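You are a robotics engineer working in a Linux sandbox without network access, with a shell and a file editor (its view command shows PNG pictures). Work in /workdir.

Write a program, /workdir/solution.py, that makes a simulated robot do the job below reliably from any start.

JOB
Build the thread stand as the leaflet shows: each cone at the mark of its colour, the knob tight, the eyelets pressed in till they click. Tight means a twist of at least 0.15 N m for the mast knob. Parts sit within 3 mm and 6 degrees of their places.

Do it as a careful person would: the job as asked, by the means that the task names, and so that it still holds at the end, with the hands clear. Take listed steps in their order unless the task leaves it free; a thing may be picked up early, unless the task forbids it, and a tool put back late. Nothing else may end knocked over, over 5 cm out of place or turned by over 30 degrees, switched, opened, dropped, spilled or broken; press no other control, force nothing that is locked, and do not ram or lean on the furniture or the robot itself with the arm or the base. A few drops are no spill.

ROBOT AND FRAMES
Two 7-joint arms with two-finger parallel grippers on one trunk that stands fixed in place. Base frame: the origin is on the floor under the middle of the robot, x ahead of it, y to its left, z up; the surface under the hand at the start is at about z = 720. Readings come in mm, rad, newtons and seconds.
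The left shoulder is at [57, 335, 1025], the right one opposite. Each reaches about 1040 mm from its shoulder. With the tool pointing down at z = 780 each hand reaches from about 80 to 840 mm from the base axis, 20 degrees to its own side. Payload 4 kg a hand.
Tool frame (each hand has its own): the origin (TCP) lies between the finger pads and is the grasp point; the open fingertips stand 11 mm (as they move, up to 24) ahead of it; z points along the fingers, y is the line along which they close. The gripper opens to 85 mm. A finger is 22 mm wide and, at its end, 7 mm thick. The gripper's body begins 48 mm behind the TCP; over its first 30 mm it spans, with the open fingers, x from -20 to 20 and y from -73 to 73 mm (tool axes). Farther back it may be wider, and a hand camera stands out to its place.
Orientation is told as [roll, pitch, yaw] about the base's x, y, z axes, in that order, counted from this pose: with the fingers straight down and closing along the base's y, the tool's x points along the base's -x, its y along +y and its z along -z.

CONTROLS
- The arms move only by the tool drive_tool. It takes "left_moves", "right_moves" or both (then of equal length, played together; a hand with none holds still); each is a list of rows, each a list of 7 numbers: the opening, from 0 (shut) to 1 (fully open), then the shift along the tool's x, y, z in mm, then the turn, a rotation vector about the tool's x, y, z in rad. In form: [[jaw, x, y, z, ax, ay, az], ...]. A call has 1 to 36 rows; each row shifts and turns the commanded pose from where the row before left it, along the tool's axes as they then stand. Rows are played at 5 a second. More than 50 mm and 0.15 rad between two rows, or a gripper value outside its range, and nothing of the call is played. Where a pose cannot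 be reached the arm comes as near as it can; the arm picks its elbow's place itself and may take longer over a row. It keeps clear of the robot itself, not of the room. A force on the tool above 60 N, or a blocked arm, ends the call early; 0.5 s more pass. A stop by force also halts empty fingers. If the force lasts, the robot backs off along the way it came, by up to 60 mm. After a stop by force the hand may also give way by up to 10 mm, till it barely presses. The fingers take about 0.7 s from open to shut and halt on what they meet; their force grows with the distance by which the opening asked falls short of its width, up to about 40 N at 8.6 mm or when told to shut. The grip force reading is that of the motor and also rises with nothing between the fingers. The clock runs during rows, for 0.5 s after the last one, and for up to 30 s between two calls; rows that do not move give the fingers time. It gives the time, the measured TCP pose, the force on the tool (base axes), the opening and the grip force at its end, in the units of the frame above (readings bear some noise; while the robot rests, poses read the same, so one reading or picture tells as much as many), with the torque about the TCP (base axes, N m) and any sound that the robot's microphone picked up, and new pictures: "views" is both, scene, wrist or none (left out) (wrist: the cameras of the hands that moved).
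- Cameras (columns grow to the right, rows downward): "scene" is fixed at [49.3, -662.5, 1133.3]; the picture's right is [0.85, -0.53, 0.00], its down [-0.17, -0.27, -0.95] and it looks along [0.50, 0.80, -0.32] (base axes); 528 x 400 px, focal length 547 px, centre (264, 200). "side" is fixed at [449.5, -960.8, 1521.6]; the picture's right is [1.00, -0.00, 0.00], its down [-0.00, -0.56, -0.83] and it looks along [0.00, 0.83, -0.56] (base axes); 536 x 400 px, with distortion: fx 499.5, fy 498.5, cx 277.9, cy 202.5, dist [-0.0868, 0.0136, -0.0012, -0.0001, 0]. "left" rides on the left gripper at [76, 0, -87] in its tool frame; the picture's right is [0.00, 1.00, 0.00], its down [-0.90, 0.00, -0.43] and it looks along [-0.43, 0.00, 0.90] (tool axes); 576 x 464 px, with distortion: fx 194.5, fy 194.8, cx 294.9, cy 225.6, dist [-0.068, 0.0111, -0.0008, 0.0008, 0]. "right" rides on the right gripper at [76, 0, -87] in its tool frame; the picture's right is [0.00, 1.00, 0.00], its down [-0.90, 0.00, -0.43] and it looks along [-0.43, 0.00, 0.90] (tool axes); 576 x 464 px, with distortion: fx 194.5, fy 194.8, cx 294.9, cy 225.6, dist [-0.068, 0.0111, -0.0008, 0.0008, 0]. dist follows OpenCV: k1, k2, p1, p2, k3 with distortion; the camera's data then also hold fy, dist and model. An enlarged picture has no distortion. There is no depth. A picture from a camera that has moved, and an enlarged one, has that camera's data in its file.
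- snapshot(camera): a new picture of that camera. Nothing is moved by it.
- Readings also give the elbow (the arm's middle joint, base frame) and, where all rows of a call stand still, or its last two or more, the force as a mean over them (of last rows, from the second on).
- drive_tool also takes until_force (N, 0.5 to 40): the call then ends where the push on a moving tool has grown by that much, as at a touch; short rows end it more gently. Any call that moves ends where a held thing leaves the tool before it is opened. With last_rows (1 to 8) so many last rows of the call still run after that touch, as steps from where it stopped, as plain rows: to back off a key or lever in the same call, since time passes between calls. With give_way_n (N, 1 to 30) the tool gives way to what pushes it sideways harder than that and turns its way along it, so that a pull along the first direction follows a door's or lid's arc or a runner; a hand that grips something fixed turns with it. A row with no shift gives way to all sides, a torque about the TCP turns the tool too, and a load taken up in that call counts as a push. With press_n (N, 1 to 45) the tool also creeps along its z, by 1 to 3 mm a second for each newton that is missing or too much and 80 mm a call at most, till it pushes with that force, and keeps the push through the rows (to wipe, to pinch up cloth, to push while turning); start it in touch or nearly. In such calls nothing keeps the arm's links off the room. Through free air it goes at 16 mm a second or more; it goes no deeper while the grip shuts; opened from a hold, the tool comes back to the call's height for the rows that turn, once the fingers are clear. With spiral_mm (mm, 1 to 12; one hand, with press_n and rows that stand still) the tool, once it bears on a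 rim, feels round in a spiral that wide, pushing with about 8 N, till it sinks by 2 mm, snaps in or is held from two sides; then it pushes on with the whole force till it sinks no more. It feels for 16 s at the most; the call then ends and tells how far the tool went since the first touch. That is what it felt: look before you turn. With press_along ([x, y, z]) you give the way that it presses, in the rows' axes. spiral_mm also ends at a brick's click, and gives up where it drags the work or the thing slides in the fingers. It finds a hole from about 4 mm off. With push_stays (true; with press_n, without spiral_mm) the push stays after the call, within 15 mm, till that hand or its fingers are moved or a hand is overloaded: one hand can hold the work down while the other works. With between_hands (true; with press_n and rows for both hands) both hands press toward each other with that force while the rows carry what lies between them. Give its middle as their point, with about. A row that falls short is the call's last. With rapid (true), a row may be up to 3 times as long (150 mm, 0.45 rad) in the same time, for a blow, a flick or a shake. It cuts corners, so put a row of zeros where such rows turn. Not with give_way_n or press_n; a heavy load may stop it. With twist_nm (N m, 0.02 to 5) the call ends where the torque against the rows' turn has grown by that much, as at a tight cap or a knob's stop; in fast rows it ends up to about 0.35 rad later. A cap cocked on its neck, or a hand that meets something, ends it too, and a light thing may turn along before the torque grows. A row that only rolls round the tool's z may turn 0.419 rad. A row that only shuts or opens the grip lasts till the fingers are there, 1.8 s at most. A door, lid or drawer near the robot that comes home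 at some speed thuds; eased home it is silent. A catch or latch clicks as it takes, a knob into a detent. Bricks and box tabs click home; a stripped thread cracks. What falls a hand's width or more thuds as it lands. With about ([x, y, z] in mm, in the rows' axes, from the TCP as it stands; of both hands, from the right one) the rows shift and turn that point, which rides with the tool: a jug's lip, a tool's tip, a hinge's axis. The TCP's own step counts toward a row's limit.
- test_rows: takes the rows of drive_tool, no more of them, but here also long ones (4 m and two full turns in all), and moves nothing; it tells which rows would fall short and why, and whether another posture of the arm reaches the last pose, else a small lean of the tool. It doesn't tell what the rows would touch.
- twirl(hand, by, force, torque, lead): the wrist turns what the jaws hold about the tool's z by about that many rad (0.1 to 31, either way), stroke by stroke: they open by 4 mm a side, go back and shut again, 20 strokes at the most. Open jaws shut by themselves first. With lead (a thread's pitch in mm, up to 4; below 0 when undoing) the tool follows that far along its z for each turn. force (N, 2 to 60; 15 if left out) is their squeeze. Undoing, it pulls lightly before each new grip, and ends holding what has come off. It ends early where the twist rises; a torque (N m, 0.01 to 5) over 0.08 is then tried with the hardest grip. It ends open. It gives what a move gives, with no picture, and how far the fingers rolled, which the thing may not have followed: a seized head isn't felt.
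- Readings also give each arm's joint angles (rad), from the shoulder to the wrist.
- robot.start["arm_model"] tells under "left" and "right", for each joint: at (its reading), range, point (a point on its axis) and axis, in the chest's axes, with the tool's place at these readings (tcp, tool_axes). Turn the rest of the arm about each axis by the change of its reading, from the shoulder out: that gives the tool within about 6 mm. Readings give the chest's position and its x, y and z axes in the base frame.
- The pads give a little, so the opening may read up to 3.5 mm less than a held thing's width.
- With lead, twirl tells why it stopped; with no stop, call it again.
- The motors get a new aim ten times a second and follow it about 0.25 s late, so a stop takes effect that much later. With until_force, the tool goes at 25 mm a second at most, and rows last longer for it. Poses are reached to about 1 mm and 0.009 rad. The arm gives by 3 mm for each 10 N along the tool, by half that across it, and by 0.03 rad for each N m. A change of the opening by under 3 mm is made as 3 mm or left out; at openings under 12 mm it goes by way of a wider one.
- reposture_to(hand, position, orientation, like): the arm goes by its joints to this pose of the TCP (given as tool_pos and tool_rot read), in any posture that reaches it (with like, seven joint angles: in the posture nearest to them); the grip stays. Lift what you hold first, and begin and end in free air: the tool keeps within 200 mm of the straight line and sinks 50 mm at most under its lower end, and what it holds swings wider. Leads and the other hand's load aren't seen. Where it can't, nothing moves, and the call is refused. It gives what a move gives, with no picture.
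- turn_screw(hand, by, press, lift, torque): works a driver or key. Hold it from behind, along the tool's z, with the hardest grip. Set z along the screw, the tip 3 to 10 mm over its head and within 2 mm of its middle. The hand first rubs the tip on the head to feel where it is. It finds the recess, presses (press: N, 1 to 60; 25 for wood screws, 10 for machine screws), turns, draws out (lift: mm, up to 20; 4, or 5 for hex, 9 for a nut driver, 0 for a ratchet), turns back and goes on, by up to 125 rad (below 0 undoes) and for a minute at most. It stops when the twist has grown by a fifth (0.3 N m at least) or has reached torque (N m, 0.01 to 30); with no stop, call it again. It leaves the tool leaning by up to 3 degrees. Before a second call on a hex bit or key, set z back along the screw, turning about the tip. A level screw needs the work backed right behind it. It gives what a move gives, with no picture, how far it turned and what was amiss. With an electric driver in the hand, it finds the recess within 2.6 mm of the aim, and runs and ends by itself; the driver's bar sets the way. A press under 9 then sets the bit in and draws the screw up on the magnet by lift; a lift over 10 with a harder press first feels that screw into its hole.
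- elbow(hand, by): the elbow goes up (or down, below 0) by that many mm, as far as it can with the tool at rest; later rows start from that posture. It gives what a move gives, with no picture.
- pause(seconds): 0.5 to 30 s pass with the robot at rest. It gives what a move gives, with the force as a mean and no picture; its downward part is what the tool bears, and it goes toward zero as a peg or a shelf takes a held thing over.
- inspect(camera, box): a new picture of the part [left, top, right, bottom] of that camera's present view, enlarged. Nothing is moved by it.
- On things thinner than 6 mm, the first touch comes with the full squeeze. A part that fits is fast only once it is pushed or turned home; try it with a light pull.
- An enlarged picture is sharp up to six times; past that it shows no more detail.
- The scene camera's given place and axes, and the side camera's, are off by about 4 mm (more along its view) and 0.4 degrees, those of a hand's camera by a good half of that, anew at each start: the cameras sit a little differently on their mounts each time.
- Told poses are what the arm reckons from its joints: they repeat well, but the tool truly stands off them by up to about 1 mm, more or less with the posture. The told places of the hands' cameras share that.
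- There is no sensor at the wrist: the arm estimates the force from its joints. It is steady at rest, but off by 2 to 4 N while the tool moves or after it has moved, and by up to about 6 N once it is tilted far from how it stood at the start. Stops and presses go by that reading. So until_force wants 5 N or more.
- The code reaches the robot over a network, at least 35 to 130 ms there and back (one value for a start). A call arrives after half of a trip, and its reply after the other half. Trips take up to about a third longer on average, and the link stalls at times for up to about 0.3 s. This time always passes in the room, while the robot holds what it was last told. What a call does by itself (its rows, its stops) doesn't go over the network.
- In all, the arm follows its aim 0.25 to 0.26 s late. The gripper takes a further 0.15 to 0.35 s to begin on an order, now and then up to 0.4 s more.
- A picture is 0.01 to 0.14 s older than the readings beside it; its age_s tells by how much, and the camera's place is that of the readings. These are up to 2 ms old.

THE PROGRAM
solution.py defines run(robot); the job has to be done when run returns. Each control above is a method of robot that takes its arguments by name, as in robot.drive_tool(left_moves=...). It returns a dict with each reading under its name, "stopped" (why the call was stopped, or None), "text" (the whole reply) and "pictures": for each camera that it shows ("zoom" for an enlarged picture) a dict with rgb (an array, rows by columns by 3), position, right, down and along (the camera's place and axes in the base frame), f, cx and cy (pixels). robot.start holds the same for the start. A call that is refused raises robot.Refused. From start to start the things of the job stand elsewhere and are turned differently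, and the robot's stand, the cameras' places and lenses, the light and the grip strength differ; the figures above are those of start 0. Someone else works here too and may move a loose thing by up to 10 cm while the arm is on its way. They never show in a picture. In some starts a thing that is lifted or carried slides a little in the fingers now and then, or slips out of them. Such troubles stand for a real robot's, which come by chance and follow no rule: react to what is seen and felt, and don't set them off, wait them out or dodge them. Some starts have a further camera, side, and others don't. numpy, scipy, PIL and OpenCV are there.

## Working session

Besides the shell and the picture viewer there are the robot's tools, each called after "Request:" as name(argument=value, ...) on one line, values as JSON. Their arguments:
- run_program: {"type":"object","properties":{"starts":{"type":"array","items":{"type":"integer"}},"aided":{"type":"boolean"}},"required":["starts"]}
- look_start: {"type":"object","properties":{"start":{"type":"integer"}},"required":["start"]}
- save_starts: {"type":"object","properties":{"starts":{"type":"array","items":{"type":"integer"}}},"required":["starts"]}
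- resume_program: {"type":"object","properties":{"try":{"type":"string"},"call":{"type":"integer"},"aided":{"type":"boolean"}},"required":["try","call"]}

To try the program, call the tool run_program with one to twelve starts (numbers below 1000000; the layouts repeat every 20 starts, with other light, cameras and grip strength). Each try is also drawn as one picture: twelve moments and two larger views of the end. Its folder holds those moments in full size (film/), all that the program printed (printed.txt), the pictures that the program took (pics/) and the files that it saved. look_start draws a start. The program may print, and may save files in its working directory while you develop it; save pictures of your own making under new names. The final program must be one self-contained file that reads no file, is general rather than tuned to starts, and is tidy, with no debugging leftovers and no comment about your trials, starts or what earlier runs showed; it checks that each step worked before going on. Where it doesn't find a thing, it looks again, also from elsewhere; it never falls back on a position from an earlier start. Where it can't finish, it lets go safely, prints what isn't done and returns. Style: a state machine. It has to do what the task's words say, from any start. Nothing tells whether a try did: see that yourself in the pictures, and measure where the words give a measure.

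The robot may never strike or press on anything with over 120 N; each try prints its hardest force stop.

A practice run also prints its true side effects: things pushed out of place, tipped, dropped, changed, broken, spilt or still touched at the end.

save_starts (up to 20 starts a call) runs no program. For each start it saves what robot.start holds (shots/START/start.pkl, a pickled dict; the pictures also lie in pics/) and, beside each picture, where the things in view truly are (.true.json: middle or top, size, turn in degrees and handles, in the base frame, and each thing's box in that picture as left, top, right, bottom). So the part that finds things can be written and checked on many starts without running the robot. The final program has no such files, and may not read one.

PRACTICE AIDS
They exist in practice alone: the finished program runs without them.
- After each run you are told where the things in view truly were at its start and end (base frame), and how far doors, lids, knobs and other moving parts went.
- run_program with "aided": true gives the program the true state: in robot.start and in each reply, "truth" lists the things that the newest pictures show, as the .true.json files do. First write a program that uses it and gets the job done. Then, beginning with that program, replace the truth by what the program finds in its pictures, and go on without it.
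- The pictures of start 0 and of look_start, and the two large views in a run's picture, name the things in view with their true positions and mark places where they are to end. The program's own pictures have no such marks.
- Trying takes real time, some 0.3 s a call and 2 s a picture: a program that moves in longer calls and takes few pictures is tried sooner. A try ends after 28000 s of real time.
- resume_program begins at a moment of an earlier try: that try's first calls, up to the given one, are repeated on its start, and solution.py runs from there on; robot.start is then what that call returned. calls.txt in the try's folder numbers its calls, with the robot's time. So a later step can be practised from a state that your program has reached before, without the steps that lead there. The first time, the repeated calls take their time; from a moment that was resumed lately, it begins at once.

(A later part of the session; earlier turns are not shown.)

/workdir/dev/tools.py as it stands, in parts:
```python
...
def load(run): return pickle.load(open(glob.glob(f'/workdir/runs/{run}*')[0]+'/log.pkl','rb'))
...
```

View /tmp/m.png

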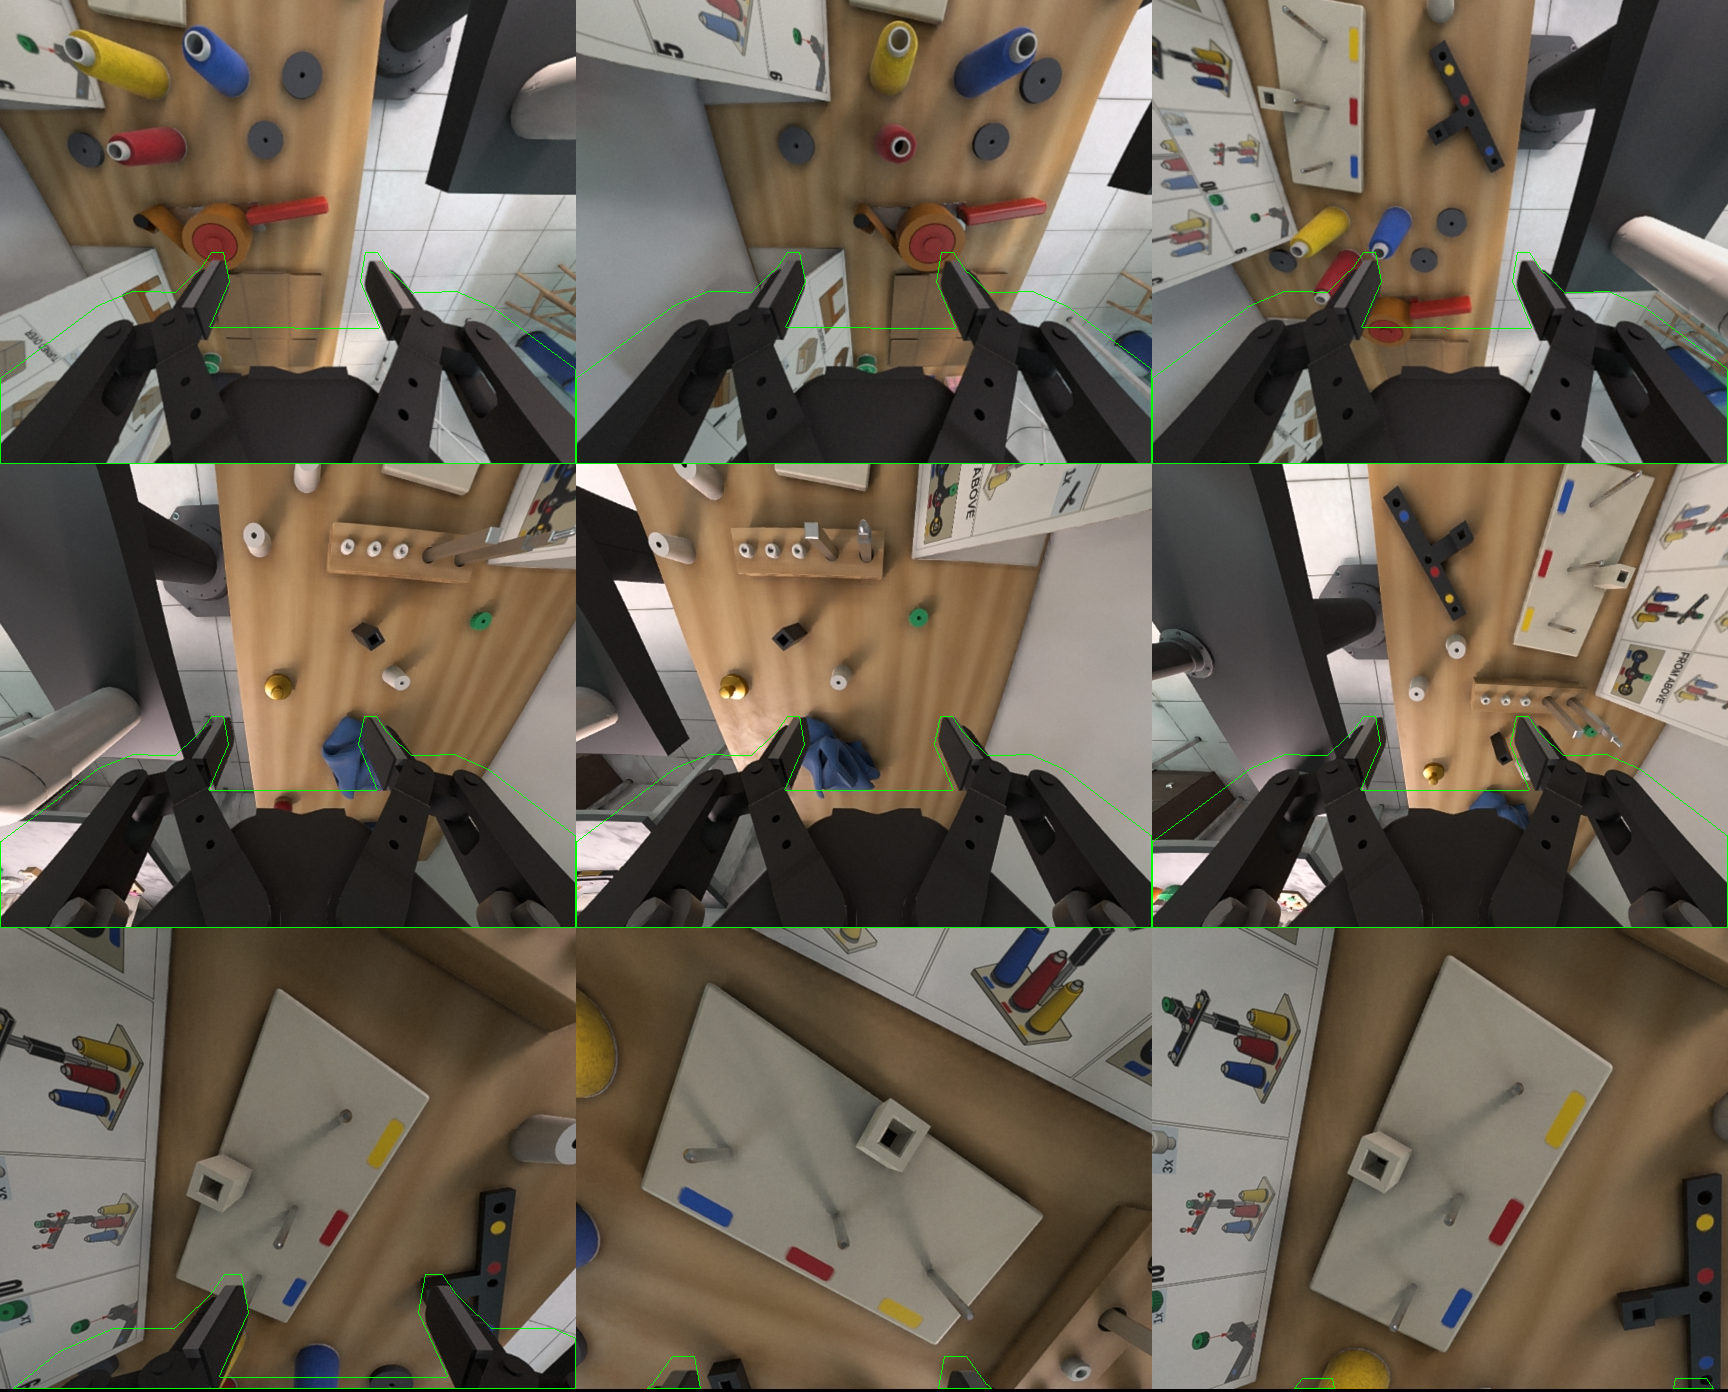

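```bash
cd /workdir; ls; ls dev runs; cat dev/p1_geom.py dev/p2_pieces.py dev/p2_models.py dev/p3_vision.py
```

```text
dev
mont.py
pics
runs
shots
solution.py
start0
dev:
c1.py
dbg.py
e1.py
e2.py
e3.py
e4.py
kin.py
lens2.pkl
lib0.py
ortho.py
p1_geom.py
p2_pieces.py
p3_vision.py
p4_hand.py
show.py
tools.py

runs:
002_start0
003_start2
004_start2
005_start2
006_start0
006_start1
006_start3
006_start4
007_start10
007_start11
007_start12
007_start13
007_start15
007_start16
007_start2
007_start5
007_start6
007_start7
007_start8
007_start9
008_start14
008_start17
008_start18
008_start19
"""Builds the thread stand: pads, holders, cones, masts, guide arm, knob and eyelets.

Lengths are in mm, angles in rad, forces in N; places are in the robot's base frame
unless a name says otherwise.
"""
import itertools
import re

import cv2
import numpy as np
from scipy import ndimage
from scipy.spatial.transform import Rotation

TABLE = 720.0
UP = np.array([0.0, 0.0, 1.0])
TOOL_DOWN = np.diag([-1.0, 1.0, -1.0])
SIDE = {"left": 1, "right": -1}
deg = np.radians


class Trouble(Exception):
    """A step did not work; it may work when it is tried again."""


class GiveUp(Exception):
    """The job cannot be carried on."""


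# ---------------------------------------------------------------- poses

def turn(vector):
    """The matrix of a rotation vector."""
    return cv2.Rodrigues(np.asarray(vector, float))[0]


def turn_vector(matrix):
    return Rotation.from_matrix(matrix).as_rotvec()


def wrap(angle, period=2 * np.pi):
    return (angle + period / 2) % period - period / 2


def vec(x, y, z=0.0):
    return np.array([x, y, z], float)


def heading(angle):
    return vec(np.cos(angle), np.sin(angle))


class Pose:
    """A place p and axes R (as columns)."""

    def __init__(self, p=(0, 0, 0), R=None):
        self.p = np.array(p, float)
        self.R = np.eye(3) if R is None else np.array(R, float)

    @staticmethod
    def upright(p, yaw=0.0):
        return Pose(p, turn(UP * yaw))

    @staticmethod
    def tool(p, yaw):
        """A tool that points straight down."""
        return Pose(p, turn(UP * yaw) @ TOOL_DOWN)

    def __call__(self, points):
        return np.asarray(points, float) @ self.R.T + self.p

    def __matmul__(self, other):
        return Pose(self(other.p), self.R @ other.R)

    def inverse(self):
        return Pose(-self.R.T @ self.p, self.R.T)

    def moved(self, shift):
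        return Pose(self.p + shift, self.R)

    def raised(self, height):
        return self.moved(UP * height)

    def nudged(self, change):
        """Shifted by change[:3] and turned by change[3:], both in the outer axes."""
        return Pose(self.p + change[:3], turn(change[3:]) @ self.R)

    @property
    def yaw(self):
        return float(np.arctan2(-self.R[0, 1], self.R[1, 1]))

    @property
    def tilt(self):
        return float(np.arccos(np.clip(abs(self.R[2, 2]), 0, 1)))

# ---------------------------------------------------------------- the parts' shapes

ANY = (0, 0, 0)
LIGHT = (0.33, 0.33, 0.33)
DARK = (-0.33, -0.33, -0.33)
HUES = {"red": (0.6, -0.6, 0.0), "yellow": (0.3, 0.3, -0.6), "blue": (-0.6, 0.0, 0.6),
        "green": (-0.6, 0.6, 0.0)}


class Piece:
    """A convex piece of a model. shade is the way its colour differs from what is around it.

    A solid hides the outlines of pieces in its own or a lower layer; a flat piece shows
    only from above. A piece of weight 0 just hides.
    """

    def __init__(self, corners, shade=ANY, layer=0, weight=1.0):
        self.corners = np.asarray(corners, float)
        self.solid = np.ptp(self.corners[:, 2]) > 0
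        self.facing = None if self.solid else UP
        self.shade, self.layer, self.weight = shade, layer, weight


def circle(radius, z, x=0.0, y=0.0, count=48):
    angles = np.linspace(0, 2 * np.pi, count, endpoint=False)
    return np.column_stack([x + radius * np.cos(angles), y + radius * np.sin(angles), np.full(count, z)])


def oblong(depth, width, z, x=0.0, y=0.0, corner=0.0):
    signs = ((1, 1), (-1, 1), (-1, -1), (1, -1))
    return np.vstack([circle(corner, z, x + a * (depth / 2 - corner), y + b * (width / 2 - corner),
                             16 if corner else 1) for a, b in signs])


def drum(radius, low, high, top_radius=None, x=0.0, y=0.0):
    return np.vstack([circle(radius, low, x, y), circle(top_radius or radius, high, x, y)])


def block(depth, width, low, high, x=0.0, y=0.0):
    return np.vstack([oblong(depth, width, low, x, y), oblong(depth, width, high, x, y)])


# ---------------------------------------------------------------- pictures and model fits

class View:
    """A picture from a hand's camera, with the camera's pose when it was taken."""

    def __init__(self, picture, lens):
        self.rgb = np.asarray(picture["rgb"], np.float32)
        axes = np.array([picture["right"], picture["down"], picture["along"]], float).T
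        self.told = Pose(picture["position"], Rotation.from_matrix(axes).as_matrix())
        self.lens = lens
        self.f = np.array([picture["f"], picture.get("fy", picture["f"])], float)
        self.centre = np.array([picture["cx"], picture["cy"]], float)
        self.dist = picture.get("dist")
        self.size = np.array(self.rgb.shape[1::-1])
        self.hand_shape = []
        self._smooth = {}

    @property
    def camera(self):
        return self.told @ self.lens.error

    @property
    def tool(self):
        return self.told @ self.lens.mount.inverse()

    def project(self, points, camera=None):
        camera = camera or self.camera
        local = (np.asarray(points, float) - camera.p) @ camera.R
        flat = np.clip(local[..., :2] / np.maximum(local[..., 2:], 1.0), -4, 4)
        if self.dist is not None:
            k1, k2, p1, p2 = self.dist[:4]
            x, y = flat[..., 0], flat[..., 1]
            r2 = x * x + y * y
            gain = 1 + k1 * r2 + k2 * r2 * r2
            flat = np.stack([x * gain + 2 * p1 * x * y + p2 * (r2 + 2 * x * x),
                             y * gain + 2 * p2 * x * y + p1 * (r2 + 2 * y * y)], -1)
        return flat * self.f + self.centre - 0.5

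    def scale(self, point):
        """Pixels per mm at a point."""
        camera = self.camera
        return self.f[0] / max((point - camera.p) @ camera.R[:, 2], 20.0)

    def inside(self, pixels, margin=3):
        return np.all((pixels >= margin) & (pixels < self.size - 1 - margin), axis=-1)

    def read(self, pixels, blur=0.0):
        """The colours at a two-dimensional array of pixel places."""
        blur = round(blur * 2) / 2
        if blur not in self._smooth:
            self._smooth[blur] = cv2.GaussianBlur(self.rgb, (0, 0), blur) if blur else self.rgb
        return cv2.remap(self._smooth[blur], pixels.astype(np.float32), None, cv2.INTER_LINEAR,
                         borderMode=cv2.BORDER_REPLICATE)

    def mask(self, solids, grow=0):
        """True where one of the convex solids (their corners) shows in the picture."""
        mask = np.zeros(self.rgb.shape[:2], np.uint8)
        camera = self.camera
        for corners in solids:
            corners = corners[(corners - camera.p) @ camera.R[:, 2] > 5]
            if len(corners) > 2:
                hull = cv2.convexHull(np.round(self.project(corners)).astype(np.int32))
                cv2.fillConvexPoly(mask, hull, 1)
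        if grow:
            mask = cv2.dilate(mask, np.ones((2 * grow + 1, 2 * grow + 1), np.uint8))
        return mask > 0


class Lens:
    """A hand camera's told mount in the tool's axes, and how far its true pose is off that."""

    def __init__(self, mount):
        self.mount = mount
        self.error = Pose()


class Edges:
    """Points along a model's outline as one view shows it, with their outward normals."""

    def __init__(self, view, model, pose, hidden):
        self.view = view
        eye = pose.inverse()(view.camera.p)
        pieces = [p for p in model if p.facing is None or p.facing @ (eye - p.corners[0]) > 0]
        flat = [view.project(pose(p.corners)).astype(np.float32) for p in pieces]
        rings = [cv2.convexHull(f, clockwise=False, returnPoints=False)[:, 0] for f in flat]
        rows = []
        for index, (piece, pixels, ring) in enumerate(zip(pieces, flat, rings)):
            if not piece.weight or len(ring) < 3:
                continue
            following = np.roll(ring, -1)
            sides = (pixels[following] - pixels[ring]).astype(float)
            length = np.linalg.norm(sides, axis=1) + 1e-9
            ends = np.cumsum(length)
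            count = int(np.clip(ends[-1] / 4, 16, 140))
            along = (np.arange(count) + 0.5) * ends[-1] / count
            k = np.minimum(np.searchsorted(ends, along), len(ring) - 1)
            share = ((along - ends[k] + length[k]) / length[k])[:, None]
            points = piece.corners[ring[k]] * (1 - share) + piece.corners[following[k]] * share
            normals = sides[k][:, ::-1] * [1, -1] / length[k][:, None]
            at = view.project(pose(points))
            keep = view.inside(at)
            cell = np.clip(at, 0, view.size - 1).astype(int)
            keep &= ~hidden[cell[:, 1], cell[:, 0]]
            for other, (cover, corners, outline) in enumerate(zip(pieces, flat, rings)):
                if other != index and cover.layer >= piece.layer and cover.solid:
                    keep &= ~within(corners[outline], at + normals * 0.7)
            rows.append((points[keep], normals[keep], np.tile(piece.shade, (keep.sum(), 1)),
                         np.full(keep.sum(), piece.weight)))
        empty = (np.zeros((0, 3)), np.zeros((0, 2)), np.zeros((0, 3)), np.zeros(0))
        self.points, self.normals, self.shades, self.weights = map(np.concatenate, zip(empty, *rows))

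    def contrast(self, pixels, blur):
        """How clearly the expected edge shows at pixels (points x places x 2), and the colour step."""
        half = self.normals[:, None] * max(0.8, blur)
        inner, outer = self.view.read(pixels - half, blur), self.view.read(pixels + half, blur)
        change = inner - outer
        signed = np.any(self.shades != 0, axis=1)[:, None]
        step = np.where(signed, np.einsum("ijk,ik->ij", change, self.shades),
                        np.sqrt((change ** 2).mean(-1)))
        return step / ((inner + outer).mean(-1) / 2 + 40), step

    def seek(self, pose, reach):
        """Where the picture's edges lie, within reach (pixels) along each normal."""
        start = self.view.project(pose(self.points))
        blur = float(np.clip(reach / 5, 1.0, 3.0))
        offsets = np.linspace(-reach, reach, 2 * int(min(reach * 2, 20)) + 1)
        clear, step = self.contrast(start[:, None] + offsets[:, None] * self.normals[:, None], blur)
        middle = step[:, 1:-1]
        peak = (middle >= step[:, :-2]) & (middle > step[:, 2:])
        merit = np.sqrt(np.maximum(clear[:, 1:-1], 0)) * np.exp(-(offsets[1:-1] / reach) ** 2) * peak
        best = merit.argmax(1) + 1
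        row = np.arange(len(best))
        before, top, after = (step[row, best + k] for k in (-1, 0, 1))
        fine = np.clip(0.5 * (after - before) / np.maximum(2 * top - before - after, 1e-6), -1, 1)
        self.offsets = offsets[best] + fine * (offsets[1] - offsets[0])
        self.found = start + self.offsets[:, None] * self.normals
        self.trust = np.clip((clear[row, best] - 0.01) / 0.05, 0, 1) * peak[row, best - 1]

    def misfit(self, pose, camera=None):
        return ((self.view.project(pose(self.points), camera) - self.found) * self.normals).sum(1)


def within(polygon, pixels):
    """Which pixels lie in a convex polygon, as cv2.convexHull orders it."""
    sides = np.roll(polygon, -1, 0) - polygon
    away = pixels[:, None] - polygon
    return np.all(sides[:, 0] * away[..., 1] - sides[:, 1] * away[..., 0] >= 0, axis=1)


def slide_to_match(view, model, pose, hidden, radius, axes=np.eye(3)[:2]):
    """The best match of the outline when it is slid along two axes: score and pose."""
    edges = Edges(view, model, pose, hidden)
    if len(edges.points) < 10:
        return 0.0, pose
    middle = pose(edges.points.mean(0))
    step = max(radius / 14, 1.0 / view.scale(middle))
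    line = np.arange(-np.ceil(radius / step), np.ceil(radius / step) + 1) * step
    shifts = np.stack(np.meshgrid(line, line), -1).reshape(-1, 2) @ axes
    pixels = view.project(pose(edges.points)[:, None] + shifts)
    clear = edges.contrast(pixels, float(np.clip(step * view.scale(middle) * 0.7, 1, 4)))[0]
    score = edges.weights @ np.tanh(clear / 0.12) / edges.weights.sum()
    return float(score.max()), pose.moved(shifts[score.argmax()])


def fit(views, model, pose, spread, reach=3.0, solids=()):
    """Fits a model's pose to the edges in the views.

    spread is how far the pose may be expected to be off: three shifts and three turns, in
    the base's axes, or a matrix whose rows are such changes. Gives the pose and the share
    of the outline that the pictures bear out.
    """
    spread = np.asarray(spread, float)
    ways = np.diag(spread)[spread > 0] if spread.ndim == 1 else spread
    hidden = [v.mask(list(solids) + v.hand_shape, 2) for v in views]
    first, amount, support = pose, np.zeros(len(ways)), 0.0
    for span in list(np.geomspace(max(reach, 0.8), 0.8, 4)) + [0.8]:
        sets = [Edges(v, model, pose, h) for v, h in zip(views, hidden)]
        sets = [e for e in sets if len(e.points) >= 8]
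        if not sets:
            return first, 0.0
        limits = []
        for edges in sets:
            pixels = max(span * edges.view.scale(pose(edges.points.mean(0))), 2.5)
            edges.seek(pose, pixels)
            limits.append(np.full(len(edges.points), pixels))
        limit = np.concatenate(limits)
        trust = np.concatenate([e.trust for e in sets])
        weight = np.concatenate([e.weights for e in sets])

        def misfit(values):
            return np.concatenate([e.misfit(first.nudged(values @ ways)) for e in sets])

        for _ in range(3):
            miss = misfit(amount)
            slope = np.array([(misfit(amount + d) - miss) / 0.01 for d in np.eye(len(ways)) * 0.01]).T
            share = 0.25 * weight * trust / (1 + (miss / (0.25 * limit)) ** 2) / np.maximum(limit / 4, 1) ** 2
            normal = slope.T @ (slope * share[:, None]) + np.eye(len(ways))
            amount = amount - np.linalg.solve(normal, slope.T @ (share * miss) + amount)
        pose = first.nudged(amount @ ways)
        support = float(weight @ (trust * (np.abs(misfit(amount)) < 0.5 * limit)) / weight.sum())
    return pose, support

cat: dev/p2_models.py: No such file or directory
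```

```bash
cd /workdir; cat dev/p4_hand.py dev/dbg.py dev/tools.py dev/c1.py mont.py
```

```text
# ---------------------------------------------------------------- the hands

FULL_OPENING = 85.0
WRIST_LENGTH = 309.0
ARM_REACH = 727.0


def finger_length(opening):
    """How far the fingertips stand ahead of the TCP."""
    return float(np.interp(opening, (0, 12, 28, 40, 54, 70, 85), (24, 24.3, 23.5, 22.4, 20.2, 16.1, 11)))


def hand_solids(opening):
    """The hand as convex solids in the tool's axes: those that its camera can see, and the rest."""
    tip, gap = finger_length(opening), opening / 2
    knuckle = 66 + 8 * opening / FULL_OPENING

    def section(x, near, far, z, side):
        return np.array([[a * x, side * y, z] for a in (1, -1) for y in (near, far)], float)

    seen = [block(42, 70, -80, -47)]
    for side in (1, -1):
        seen += [np.vstack([section(11, gap, gap + 7.5, tip, side), section(11, gap, gap + 7.5, tip - 38, side)]),
                 np.vstack([section(7, gap + 7, gap + 9, tip - 3, side), section(9, gap + 5, gap + 15, tip - 38, side)]),
                 np.vstack([section(15, gap + 2, gap + 28, tip - 37, side), section(20, gap - 1, gap + 30, tip - 50, side),
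                            section(20, 6, knuckle, -80, side)])]
    rest = [drum(46, -142, -78)[::4], drum(48, -355, -142)[::4], block(44, 36, -122, -76, 80),
            block(30, 34, -128, -82, -52), block(60, 96, -182, -146, 56)]
    return seen, rest


class Arm:
    """The kinematics of one arm, from the robot's own description."""

    def __init__(self, model, chest, side):
        self.at = np.array(model["at"], float)
        self.axes = np.array(model["axis"], float) @ chest.R.T
        self.axes /= np.linalg.norm(self.axes, axis=1)[:, None]
        self.points = chest(model["point"])
        self.tool = chest @ Pose(model["tcp"], np.array(model["tool_axes"]).T)
        self.shoulder = vec(*self.points[0][:2], self.points[1][2])
        self.side = side

    def bearing(self, place):
        return float(np.arctan2(place[1] - self.shoulder[1], place[0] - self.shoulder[0]))

    def slack(self, tool):
        """How much farther the arm could stretch than this pose needs."""
        return ARM_REACH - np.linalg.norm(tool((0, 0, -WRIST_LENGTH)) - self.shoulder)

    def winding(self, tool):
        """The wrist's turn away from the end of its range, from 0 to a full turn."""
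        return (self.side * (tool.yaw - self.bearing(tool.p))) % (2 * np.pi)

    def joints_for(self, tool):
        """Joint angles that reach a pose with the elbow up and a little outward."""
        angles = np.array([-self.side * self.bearing(tool.p), 0.7, -0.3, 1.3, 0, 1.2,
                           np.pi - self.winding(tool)])
        for _ in range(60):
            link, points, axes = Pose(), [], []
            for point, axis, change in zip(self.points, self.axes, angles - self.at):
                points.append(link(point))
                axes.append(link.R @ axis)
                swing = turn(axis * change)
                link = link @ Pose(point - swing @ point, swing)
            reached = link @ self.tool
            miss = np.r_[tool.p - reached.p, 300 * turn_vector(tool.R @ reached.R.T)]
            slope = np.vstack([np.cross(axes, reached.p - points).T, 300 * np.array(axes).T])
            slope[:, 2] = 0
            step = np.linalg.solve(slope.T @ slope + 25 * np.eye(7), slope.T @ miss)
            angles += step / max(1, np.abs(step).max() / 0.3)
            angles[3] = max(angles[3], 0.1)
        angles[6] = np.clip(angles[6], -2.9, 2.9)
        return angles


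class Hand:
    """One arm with its gripper and camera. aim is the pose that it was last told to take."""

    def __init__(self, robot, name, readings):
        self.robot, self.name, self.side, self.readings = robot, name, SIDE[name], readings
        chest = Pose(readings["chest position"], np.array(readings["chest axes"]).T)
        self.arm = Arm(robot.start["arm_model"][name], chest, self.side)
        self.aim = self.pose
        self.jaw = float(np.clip(self.opening / FULL_OPENING, 0, 1))
        self.heard = ""
        picture = robot.start["pictures"].get(name) or robot.snapshot(camera=name)["pictures"][name]
        self.lens = Lens(Pose())
        self.wide = View(picture, self.lens)
        self.lens.mount = self.pose.inverse() @ self.wide.told

    def reading(self, what):
        return self.readings[f"{self.name}_{what}"]

    @property
    def pose(self):
        angles = self.reading("tool_rot")
        return Pose(self.reading("tool_pos"), Rotation.from_euler("xyz", angles).as_matrix() @ TOOL_DOWN)

    @property
    def opening(self):
        return float(self.reading("width"))

    @property
    def force(self):
        return np.array(self.reading("force"), float)

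    def note(self, reply):
        self.readings.update(reply)
        self.heard += reply["text"].lower()
        return reply

    def pause(self, seconds=0.5):
        return self.note(self.robot.pause(seconds=seconds))

    def play(self, rows, **options):
        """Plays rows of shifts and turns; gives the reason if they were stopped."""
        for first in range(0, len(rows), 36):
            moves = [[self.jaw, *map(float, row)] for row in rows[first:first + 36]]
            reply = self.note(self.robot.drive_tool(**{f"{self.name}_moves": moves}, **options))
            if reply["stopped"]:
                return reply["stopped"]
        return None

    def follow(self, poses, step=45.0, **options):
        """Moves through poses in straight lines; gives the reason if it was stopped."""
        rows, here = [], self.aim
        for there in poses:
            swing, shift = turn_vector(here.R.T @ there.R), there.p - here.p
            count = int(max(1, np.ceil(np.linalg.norm(shift) / step), np.ceil(np.linalg.norm(swing) / 0.145)))
            for k in range(count):
                axes = here.R @ turn(swing * k / count)
                rows.append(np.r_[axes.T @ shift / count, swing / count])
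            here = there
        stopped = self.play(rows, **options)
        strayed = np.linalg.norm(self.pose.p - here.p) > 4
        if stopped or strayed or "press_n" in options:
            self.aim = self.pose
        else:
            self.aim = here
        return stopped

    def open_to(self, opening):
        self.jaw = float(np.clip(opening / FULL_OPENING, 0, 1))
        self.play([np.zeros(6)])

    def unwind(self, tool):
        """Goes to a pose by the joints, in the working posture."""
        angles = Rotation.from_matrix(tool.R @ TOOL_DOWN).as_euler("xyz")
        self.note(self.robot.reposture_to(hand=self.name, position=tool.p.tolist(), orientation=angles.tolist(),
                                          like=self.arm.joints_for(tool).tolist()))
        self.aim = tool

    def camera_over(self, place, height, yaw):
        """The upright tool pose that has the camera straight over a place and the TCP at a height."""
        tool = Pose.tool(vec(place[0], place[1], height), yaw)
        return tool.moved(-(tool.R @ self.lens.mount.p) * (1, 1, 0))

    def view(self, picture):
        view = View(picture, self.lens)
        view.hand_shape = [view.tool(solid) for solid in hand_solids(self.opening)[0]]
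        return view

    def look(self, points=None, margin=8.0):
        """A picture: the whole view, or enlarged to hold the points and a margin (mm) round them."""
        if points is None:
            return self.view(self.robot.snapshot(camera=self.name)["pictures"][self.name])
        camera = self.pose @ self.lens.mount @ self.lens.error
        around = (np.asarray(points, float).reshape(-1, 1, 3) + margin * np.vstack([np.eye(3), -np.eye(3)]))
        pixels = self.wide.project(around.reshape(-1, 3), camera)
        size = self.wide.size
        low, high = np.clip(pixels.min(0), 0, size), np.clip(pixels.max(0), 0, size)
        half = size * np.clip(((high - low) / size).max(), 1 / 6, 0.95) / 2
        middle = np.clip((low + high) / 2, half, size - half)
        box = [int(round(v)) for v in (*(middle - half), *(middle + half))]
        return self.view(self.robot.inspect(camera=self.name, box=box)["pictures"]["zoom"])


import pickle
LOG=[]
TAG=['']
_view=Hand.view
def _v(self,picture):
    LOG.append(dict(tag=TAG[0],hand=self.name,pic=picture,mount=(self.lens.mount.p,self.lens.mount.R),err=(self.lens.error.p,self.lens.error.R),width=self.opening,tool=(self.pose.p,self.pose.R),t=self.readings.get('time_s')))
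    return _view(self,picture)
Hand.view=_v
def save():
    L=[]
    for e in LOG:
        e=dict(e); p=dict(e['pic']); p['rgb']=cv2.imencode('.png',p['rgb'])[1].tobytes(); e['pic']=p; L.append(e)
    pickle.dump(L,open('log.pkl','wb'))
def truth(robot,name): return [t for t in robot.start['truth'] if t['name']==name]
np.set_printoptions(suppress=True,linewidth=200,precision=2)
import sys,pickle,glob,json
sys.path.insert(0,'/workdir')
from mont import mont
for _f in ['p1_geom','p2_pieces','p2_models','p3_vision']:
    try: exec(open(f'/workdir/dev/{_f}.py').read())
    except FileNotFoundError: pass
np.set_printoptions(suppress=True,linewidth=200,precision=3)
def load(run): return pickle.load(open(glob.glob(f'/workdir/runs/{run}*')[0]+'/log.pkl','rb'))
MOUNT=Pose([75.6,0,-86.4],np.array([[0,1,0],[-.9028,0,-.43],[-.43,0,.9028]]).T)
def draw(view,items,solids=(),zoom=1):
    im=np.ascontiguousarray(view.rgb[:,:,::-1]).astype(np.uint8)
    if zoom!=1: im=cv2.resize(im,None,fx=zoom,fy=zoom,interpolation=cv2.INTER_CUBIC)
    hid=view.mask(list(solids)+view.hand_shape,2)
    for model,pose in items:
        e=Edges(view,model,pose,hid)
        for u in (view.project(pose(e.points))+.5)*zoom-.5:
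            cv2.circle(im,tuple(np.round(u*16).astype(int)),9,(255,0,255),-1,cv2.LINE_AA,4)
    return im
def bundle(views,build,dims,free,pose,lenses,spans=(3,2,1.2,.8,.8),pose_ways=(0,1,2,5),per_view=0.,verbose=True):
    """joint fit of pose, lens errors, dims (offline)"""
    from scipy.optimize import least_squares
    dims=dict(dims); told0=[v.told for v in views]; off=np.zeros((len(views),6))
    for span in spans:
        model=build(dims); sets=[]
        for v in views:
            e=Edges(v,model,pose,v.mask(v.hand_shape,2)); 
            if len(e.points)<8: e.dP=np.zeros((0,3,len(free))); e.found=np.zeros((0,2)); e.trust=np.zeros(0); e.lim=1; sets.append(e); continue
            e.lim=max(span*v.scale(pose(e.points.mean(0))),2.5); e.seek(pose,e.lim)
            allc=np.vstack([p.corners for p in model]); e.dP=np.zeros((len(e.points),3,len(free)))
            # derivative of sample points wrt dims: by the two nearest-collinear corners
            idx=[]
            for P in e.points:
                best=None; o=0
                for pc in model:
                    C=pc.corners; n=len(C)
                    if pc.weight and np.all(P>=C.min(0)-1e-6) and np.all(P<=C.max(0)+1e-6):
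                        d=np.linalg.norm(C-P,axis=1); U=(C-P)/(d[:,None]+1e-12); G=U@U.T+1e-9*(d[:,None]+d[None]); i,j=np.unravel_index(G.argmin(),G.shape)
                        if best is None or G[i,j]<best[0]: best=(G[i,j],o+i,o+j,d[i]/(d[i]+d[j]))
                    o+=n
                idx.append(best[1:])
            idx=np.array(idx); I,J,S=idx[:,0].astype(int),idx[:,1].astype(int),idx[:,2:]
            for k,name in enumerate(free):
                d2=dict(dims); d2[name]+=.01; D=(np.vstack([p.corners for p in build(d2)])-allc)/.01
                e.dP[:,:,k]=D[I]*(1-S)+D[J]*S
            sets.append(e)
        npw=len(pose_ways); err0=[l.error for l in lenses]; sc=np.array([1,1,1,.002,.002,.002])
        def unpack(x):
            ch=np.zeros(6); ch[list(pose_ways)]=x[:npw]*sc[list(pose_ways)]; k=npw
            errs=[e0.nudged(x[k+6*i:k+6*i+6]*sc) for i,e0 in enumerate(err0)]; k+=6*len(lenses)
            dd=x[k:k+len(free)]; k+=len(free)
            o=off+(x[k:].reshape(-1,6)*sc if per_view else 0)
            return pose.nudged(ch),errs,dd,o
        def f(x,raw=False):
            P,errs,dd,o=unpack(x); out=[]
            for e,t0,oo in zip(sets,told0,o):
                er=errs[lenses.index(e.view.lens)] if e.view.lens in lenses else e.view.lens.error
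                m=((e.view.project(P(e.points+e.dP@dd),t0.nudged(oo)@er)-e.found)*e.normals).sum(1)
                out.append(m[e.trust>.5] if raw else m*np.sqrt(e.trust*e.weights)/(e.lim*.25))
            if raw: return out
            if per_view: out.append((o/sc/[per_view,per_view,per_view,.15,.15,.15]).ravel()*1.)
            for er in errs: out.append(np.r_[er.p/2,turn_vector(er.R)/.004]*.5)
            out.append(dd*.05)
            return np.concatenate(out)
        n=npw+6*len(lenses)+len(free)+(6*len(views) if per_view else 0)
        r=least_squares(f,np.zeros(n),loss='cauchy',max_nfev=8)
        raw=f(r.x,True)
        pose,errs,dd,off=unpack(r.x)
        for l,e in zip(lenses,errs): l.error=e
        for k,name in enumerate(free): dims[name]+=dd[k]
        for v,t0,oo in zip(views,told0,off): v.told=t0.nudged(oo)
    if verbose:
        print('pose',pose.p,np.degrees(pose.yaw),'med px',np.array([np.median(np.abs(m)) if len(m) else 0 for m in raw]).round(2))
        for l in lenses: print(' lens',l.error.p,np.degrees(turn_vector(l.error.R)))
        print({k:round(float(dims[k]),2) for k in free})
        if per_view: print(off[:,:3].round(2).T)
    return pose,dims
exec(open('/workdir/dev/p4_hand.py').read())
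def views(run,lens=None):
    """views of a logged run, e.g. '007_start2'"""
    L=pickle.load(open(glob.glob(f'/workdir/runs/{run}')[0]+'/log.pkl','rb')); out=[]
    for e in L:
        p=dict(e['pic']); p['rgb']=cv2.imdecode(np.frombuffer(p['rgb'],np.uint8),1)
        if lens is None: l=Lens(Pose(*e['mount'])); l.error=Pose(*e['err'])
        else:
            l=lens.setdefault(e['hand'],Lens(Pose(*e['mount'])))
        v=View(p,l); v.tag=e['tag']; v.hand=e['hand']; v.width=e['width']; v.t=e.get('t'); v.fits=e.get('fits',[]); v.hand_shape=[v.tool(s) for s in hand_solids(e['width'])[0]]; out.append(v)
    return out
def truths(s):
    T={}
    for f in glob.glob(f'/workdir/shots/{s%20}/pics/*.true.json'):
        for t in json.load(open(f))['things']: T[(t['name'],tuple(t['centre']))]=t
    return list(T.values())
def bgr(v): return np.ascontiguousarray(v.rgb[:,:,::-1]).astype(np.uint8)
from tools import *
L=load('005')
D=dict(mx=-46.,mz=732.-720,md=11.,mw=37.,mp=76.,sx=44.,sz=48.,sw=24.,spx=-12.,pp=75.,pz=84.,tr=1.6,pr=3.)
def build(d):
    m=[Piece(oblong(d['md'],d['mw'],d['mz'],d['mx'],k*d['mp'],2.5),HUES[c]) for k,c in((1,'blue'),(0,'red'),(-1,'yellow'))]
    m+=[Piece(oblong(d['sw'],d['sw'],d['sz'],d['sx']),ANY,layer=1)]
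    m+=[Piece(np.vstack([circle(d['pr'],14,d['spx'],k*d['pp']),circle(d['pr'],d['pz']-2.5,d['spx'],k*d['pp']),circle(1.5,d['pz'],d['spx'],k*d['pp'])]),ANY,layer=2) for k in(1,0,-1)]
    return m
lens={h:Lens(MOUNT) for h in('left','right')}
V=[View(e['pic'],lens[e['hand']]) for e in L]
pose=Pose.upright([495,-74,720],deg(2))
sel=V[0:24]
pose,D=bundle(sel[::2],build,D,['mx','md','mw','mp'],pose,[lens['right']],spans=(5,3,2,1))
pose,D=bundle(sel,build,D,['md','mw','mp','sx','sz','sw','spx','pp','pz','pr'],pose,[lens['right']],spans=(3,2,1,.8),per_view=.3)
mont([draw(V[i],[(build(D),pose)]) for i in(0,1,4,5,8,23)],'/tmp/m.png',3,1)
pose2,D2=bundle(V[24::2],build,D,[],pose,[lens['left']],spans=(5,3,2,1))
pose2,D2=bundle(V[24:],build,D,['md','mw','mp','sx','sz','sw','spx','pp','pz','pr'],pose2,[lens['left']],spans=(2,1,.8),per_view=.3)
pickle.dump({h:(l.error.p,l.error.R) for h,l in lens.items()},open('lens2.pkl','wb'))
import sys,cv2,numpy as np
def mont(files,out,cols=2,scale=1.0,label=True):
    ims=[cv2.imread(f) if isinstance(f,str) else f for f in files]
    ims=[cv2.resize(i,None,fx=scale,fy=scale,interpolation=cv2.INTER_CUBIC if scale>1 else cv2.INTER_AREA) for i in ims]
    h=max(i.shape[0] for i in ims); w=max(i.shape[1] for i in ims)
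    rows=(len(ims)+cols-1)//cols
    M=np.zeros((rows*h,cols*w,3),np.uint8)
    for k,i in enumerate(ims):
        r,c=divmod(k,cols); M[r*h:r*h+i.shape[0],c*w:c*w+i.shape[1]]=i
        if label and isinstance(files[k],str):
            cv2.putText(M,'/'.join(files[k].split('/')[-3::2]),(c*w+3,r*h+14),0,0.45,(0,255,0),1)
    cv2.imwrite(out,M)
if __name__=='__main__':
    mont(sys.argv[4:],sys.argv[1],int(sys.argv[2]),float(sys.argv[3]))
```

```bash
cd /workdir; cat solution.py | sed -n '/^import pickle/,$p' | tail -n +12; ls runs/007_start5 runs/003_start2; python3 -c "
import json,glob
T={}
for f in glob.glob('shots/0/pics/*.true.json'):
    for t in json.load(open(f))['things']: T[(t['name'],tuple(t['centre']))]=t
for t in T.values(): print({k:v for k,v in t.items() if k!='box'})
"
```

```text
        e=dict(e); p=dict(e['pic']); p['rgb']=cv2.imencode('.png',p['rgb'])[1].tobytes(); e['pic']=p; L.append(e)
    pickle.dump(L,open('log.pkl','wb'))
def truth(robot,name): return [t for t in robot.start['truth'] if t['name']==name]
np.set_printoptions(suppress=True,linewidth=200,precision=2)
def run(robot):
    rd=dict(robot.start); H={h:Hand(robot,h,rd) for h in SIDE}
    b=np.array(truth(robot,'thread stand base')[0]['centre']); b[0]-=11
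    for h,hand in H.items():
        TAG[0]='start'; hand.view(robot.start['pictures'][h])
    for h,hand in H.items():
        p=hand.pose.p.copy(); p[2]=max(p[2],1040); hand.follow([Pose.tool(p,0)])
        park=Pose.tool([330,hand.side*420,1060],hand.side*deg(90))
        hand.follow([Pose.tool(park.p,0)])
        hand.unwind(park)
    for h,hand in H.items():
        s=hand.side; TAG[0]='survey'
        for dx,dy in((-170,260),(60,260),(-170,40)):
            t=hand.camera_over(b+[dx,s*dy,0],960,s*deg(90))
            while hand.arm.slack(t)<5: t=t.moved(vec(-10,0))
            hand.follow([t]); hand.pause(); hand.look()
        TAG[0]='calib'
        for yaw,z in((20,880),(110,850),(200,880),(110,980)):
            t=Pose.tool(vec(b[0]-35,b[1],z),s*deg(yaw))
            hand.follow([t]); hand.pause(1); hand.look(block(118,200,734,804,b[0]+11,b[1]))
        hand.follow([Pose.tool([330,hand.side*420,1060],hand.side*deg(90))])
    save()
runs/003_start2:
calls.txt
film
film.png
log.pkl
pics
printed.txt
solution.py

runs/007_start5:
calls.txt
film
film.png
log.pkl
pics
printed.txt
solution.py
{'name': 'thread stand base', 'centre': [490.0, 108.0, 762.0], 'size': [240.0, 118.0, 84.0], 'yaw': -95.0, 'tilt': 0, 'foot_top_z': [720.0, 804.0]}
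{'name': 'rubber pad', 'centre': [341.0, 389.0, 724.0], 'size': [54.0, 54.0, 9.0], 'yaw': 94.0, 'tilt': 0, 'foot_top_z': [720.0, 729.0]}
{'name': 'cone holder', 'centre': [356.0, -166.0, 740.0], 'size': [34.0, 34.0, 40.0], 'yaw': -139.0, 'tilt': 0, 'foot_top_z': [720.0, 760.0]}
{'name': 'blue thread cone', 'centre': [445.0, 383.0, 774.0], 'size': [54.0, 54.0, 108.0], 'yaw': -111.0, 'tilt': 0, 'foot_top_z': [720.0, 828.0]}
{'name': 'rubber pad', 'centre': [363.0, 288.0, 724.0], 'size': [54.0, 54.0, 9.0], 'yaw': -96.0, 'tilt': 0, 'foot_top_z': [720.0, 729.0]}
{'name': 'cone holder', 'centre': [252.0, 234.0, 740.0], 'size': [34.0, 34.0, 40.0], 'yaw': 179.0, 'tilt': 0, 'foot_top_z': [720.0, 760.0]}
{'name': 'red thread cone', 'centre': [535.0, 371.0, 774.0], 'size': [54.0, 54.0, 108.0], 'yaw': -94.0, 'tilt': 0, 'foot_top_z': [720.0, 828.0]}
{'name': 'rubber pad', 'centre': [255.0, 331.0, 724.0], 'size': [54.0, 54.0, 9.0], 'yaw': 74.0, 'tilt': 0, 'foot_top_z': [720.0, 729.0]}
{'name': 'cone holder', 'centre': [697.0, -138.0, 740.0], 'size': [34.0, 34.0, 40.0], 'yaw': -81.0, 'tilt': 0, 'foot_top_z': [720.0, 760.0]}
{'name': 'yellow thread cone', 'centre': [485.0, 288.0, 774.0], 'size': [54.0, 54.0, 108.0], 'yaw': -107.0, 'tilt': 0, 'foot_top_z': [720.0, 828.0]}
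{'name': 'lower mast', 'centre': [476.0, -90.0, 787.0], 'size': [12.0, 12.0, 120.0], 'yaw': -94.0, 'tilt': 0, 'foot_top_z': [727.0, 847.0]}
{'name': 'mast coupler', 'centre': [355.0, -22.0, 752.0], 'size': [23.0, 23.0, 64.0], 'yaw': 27.0, 'tilt': 0, 'foot_top_z': [720.0, 784.0]}
{'name': 'threaded mast', 'centre': [522.0, -93.0, 798.0], 'size': [12.0, 12.0, 142.0], 'yaw': -94.0, 'tilt': 0, 'foot_top_z': [727.0, 868.0]}
{'name': 'guide arm', 'centre': [344.0, 130.0, 730.0], 'size': [184.0, 78.0, 20.0], 'yaw': 78.0, 'tilt': 0, 'foot_top_z': [720.0, 740.0]}
{'name': 'mast knob', 'centre': [434.0, -202.0, 727.0], 'size': [28.0, 27.0, 15.0], 'yaw': 111.0, 'tilt': 0, 'foot_top_z': [720.0, 735.0]}
{'name': 'thread eyelet', 'centre': [365.0, -82.0, 752.0], 'size': [16.0, 16.0, 19.0], 'yaw': -94.0, 'tilt': 0, 'foot_top_z': [743.0, 762.0]}
```

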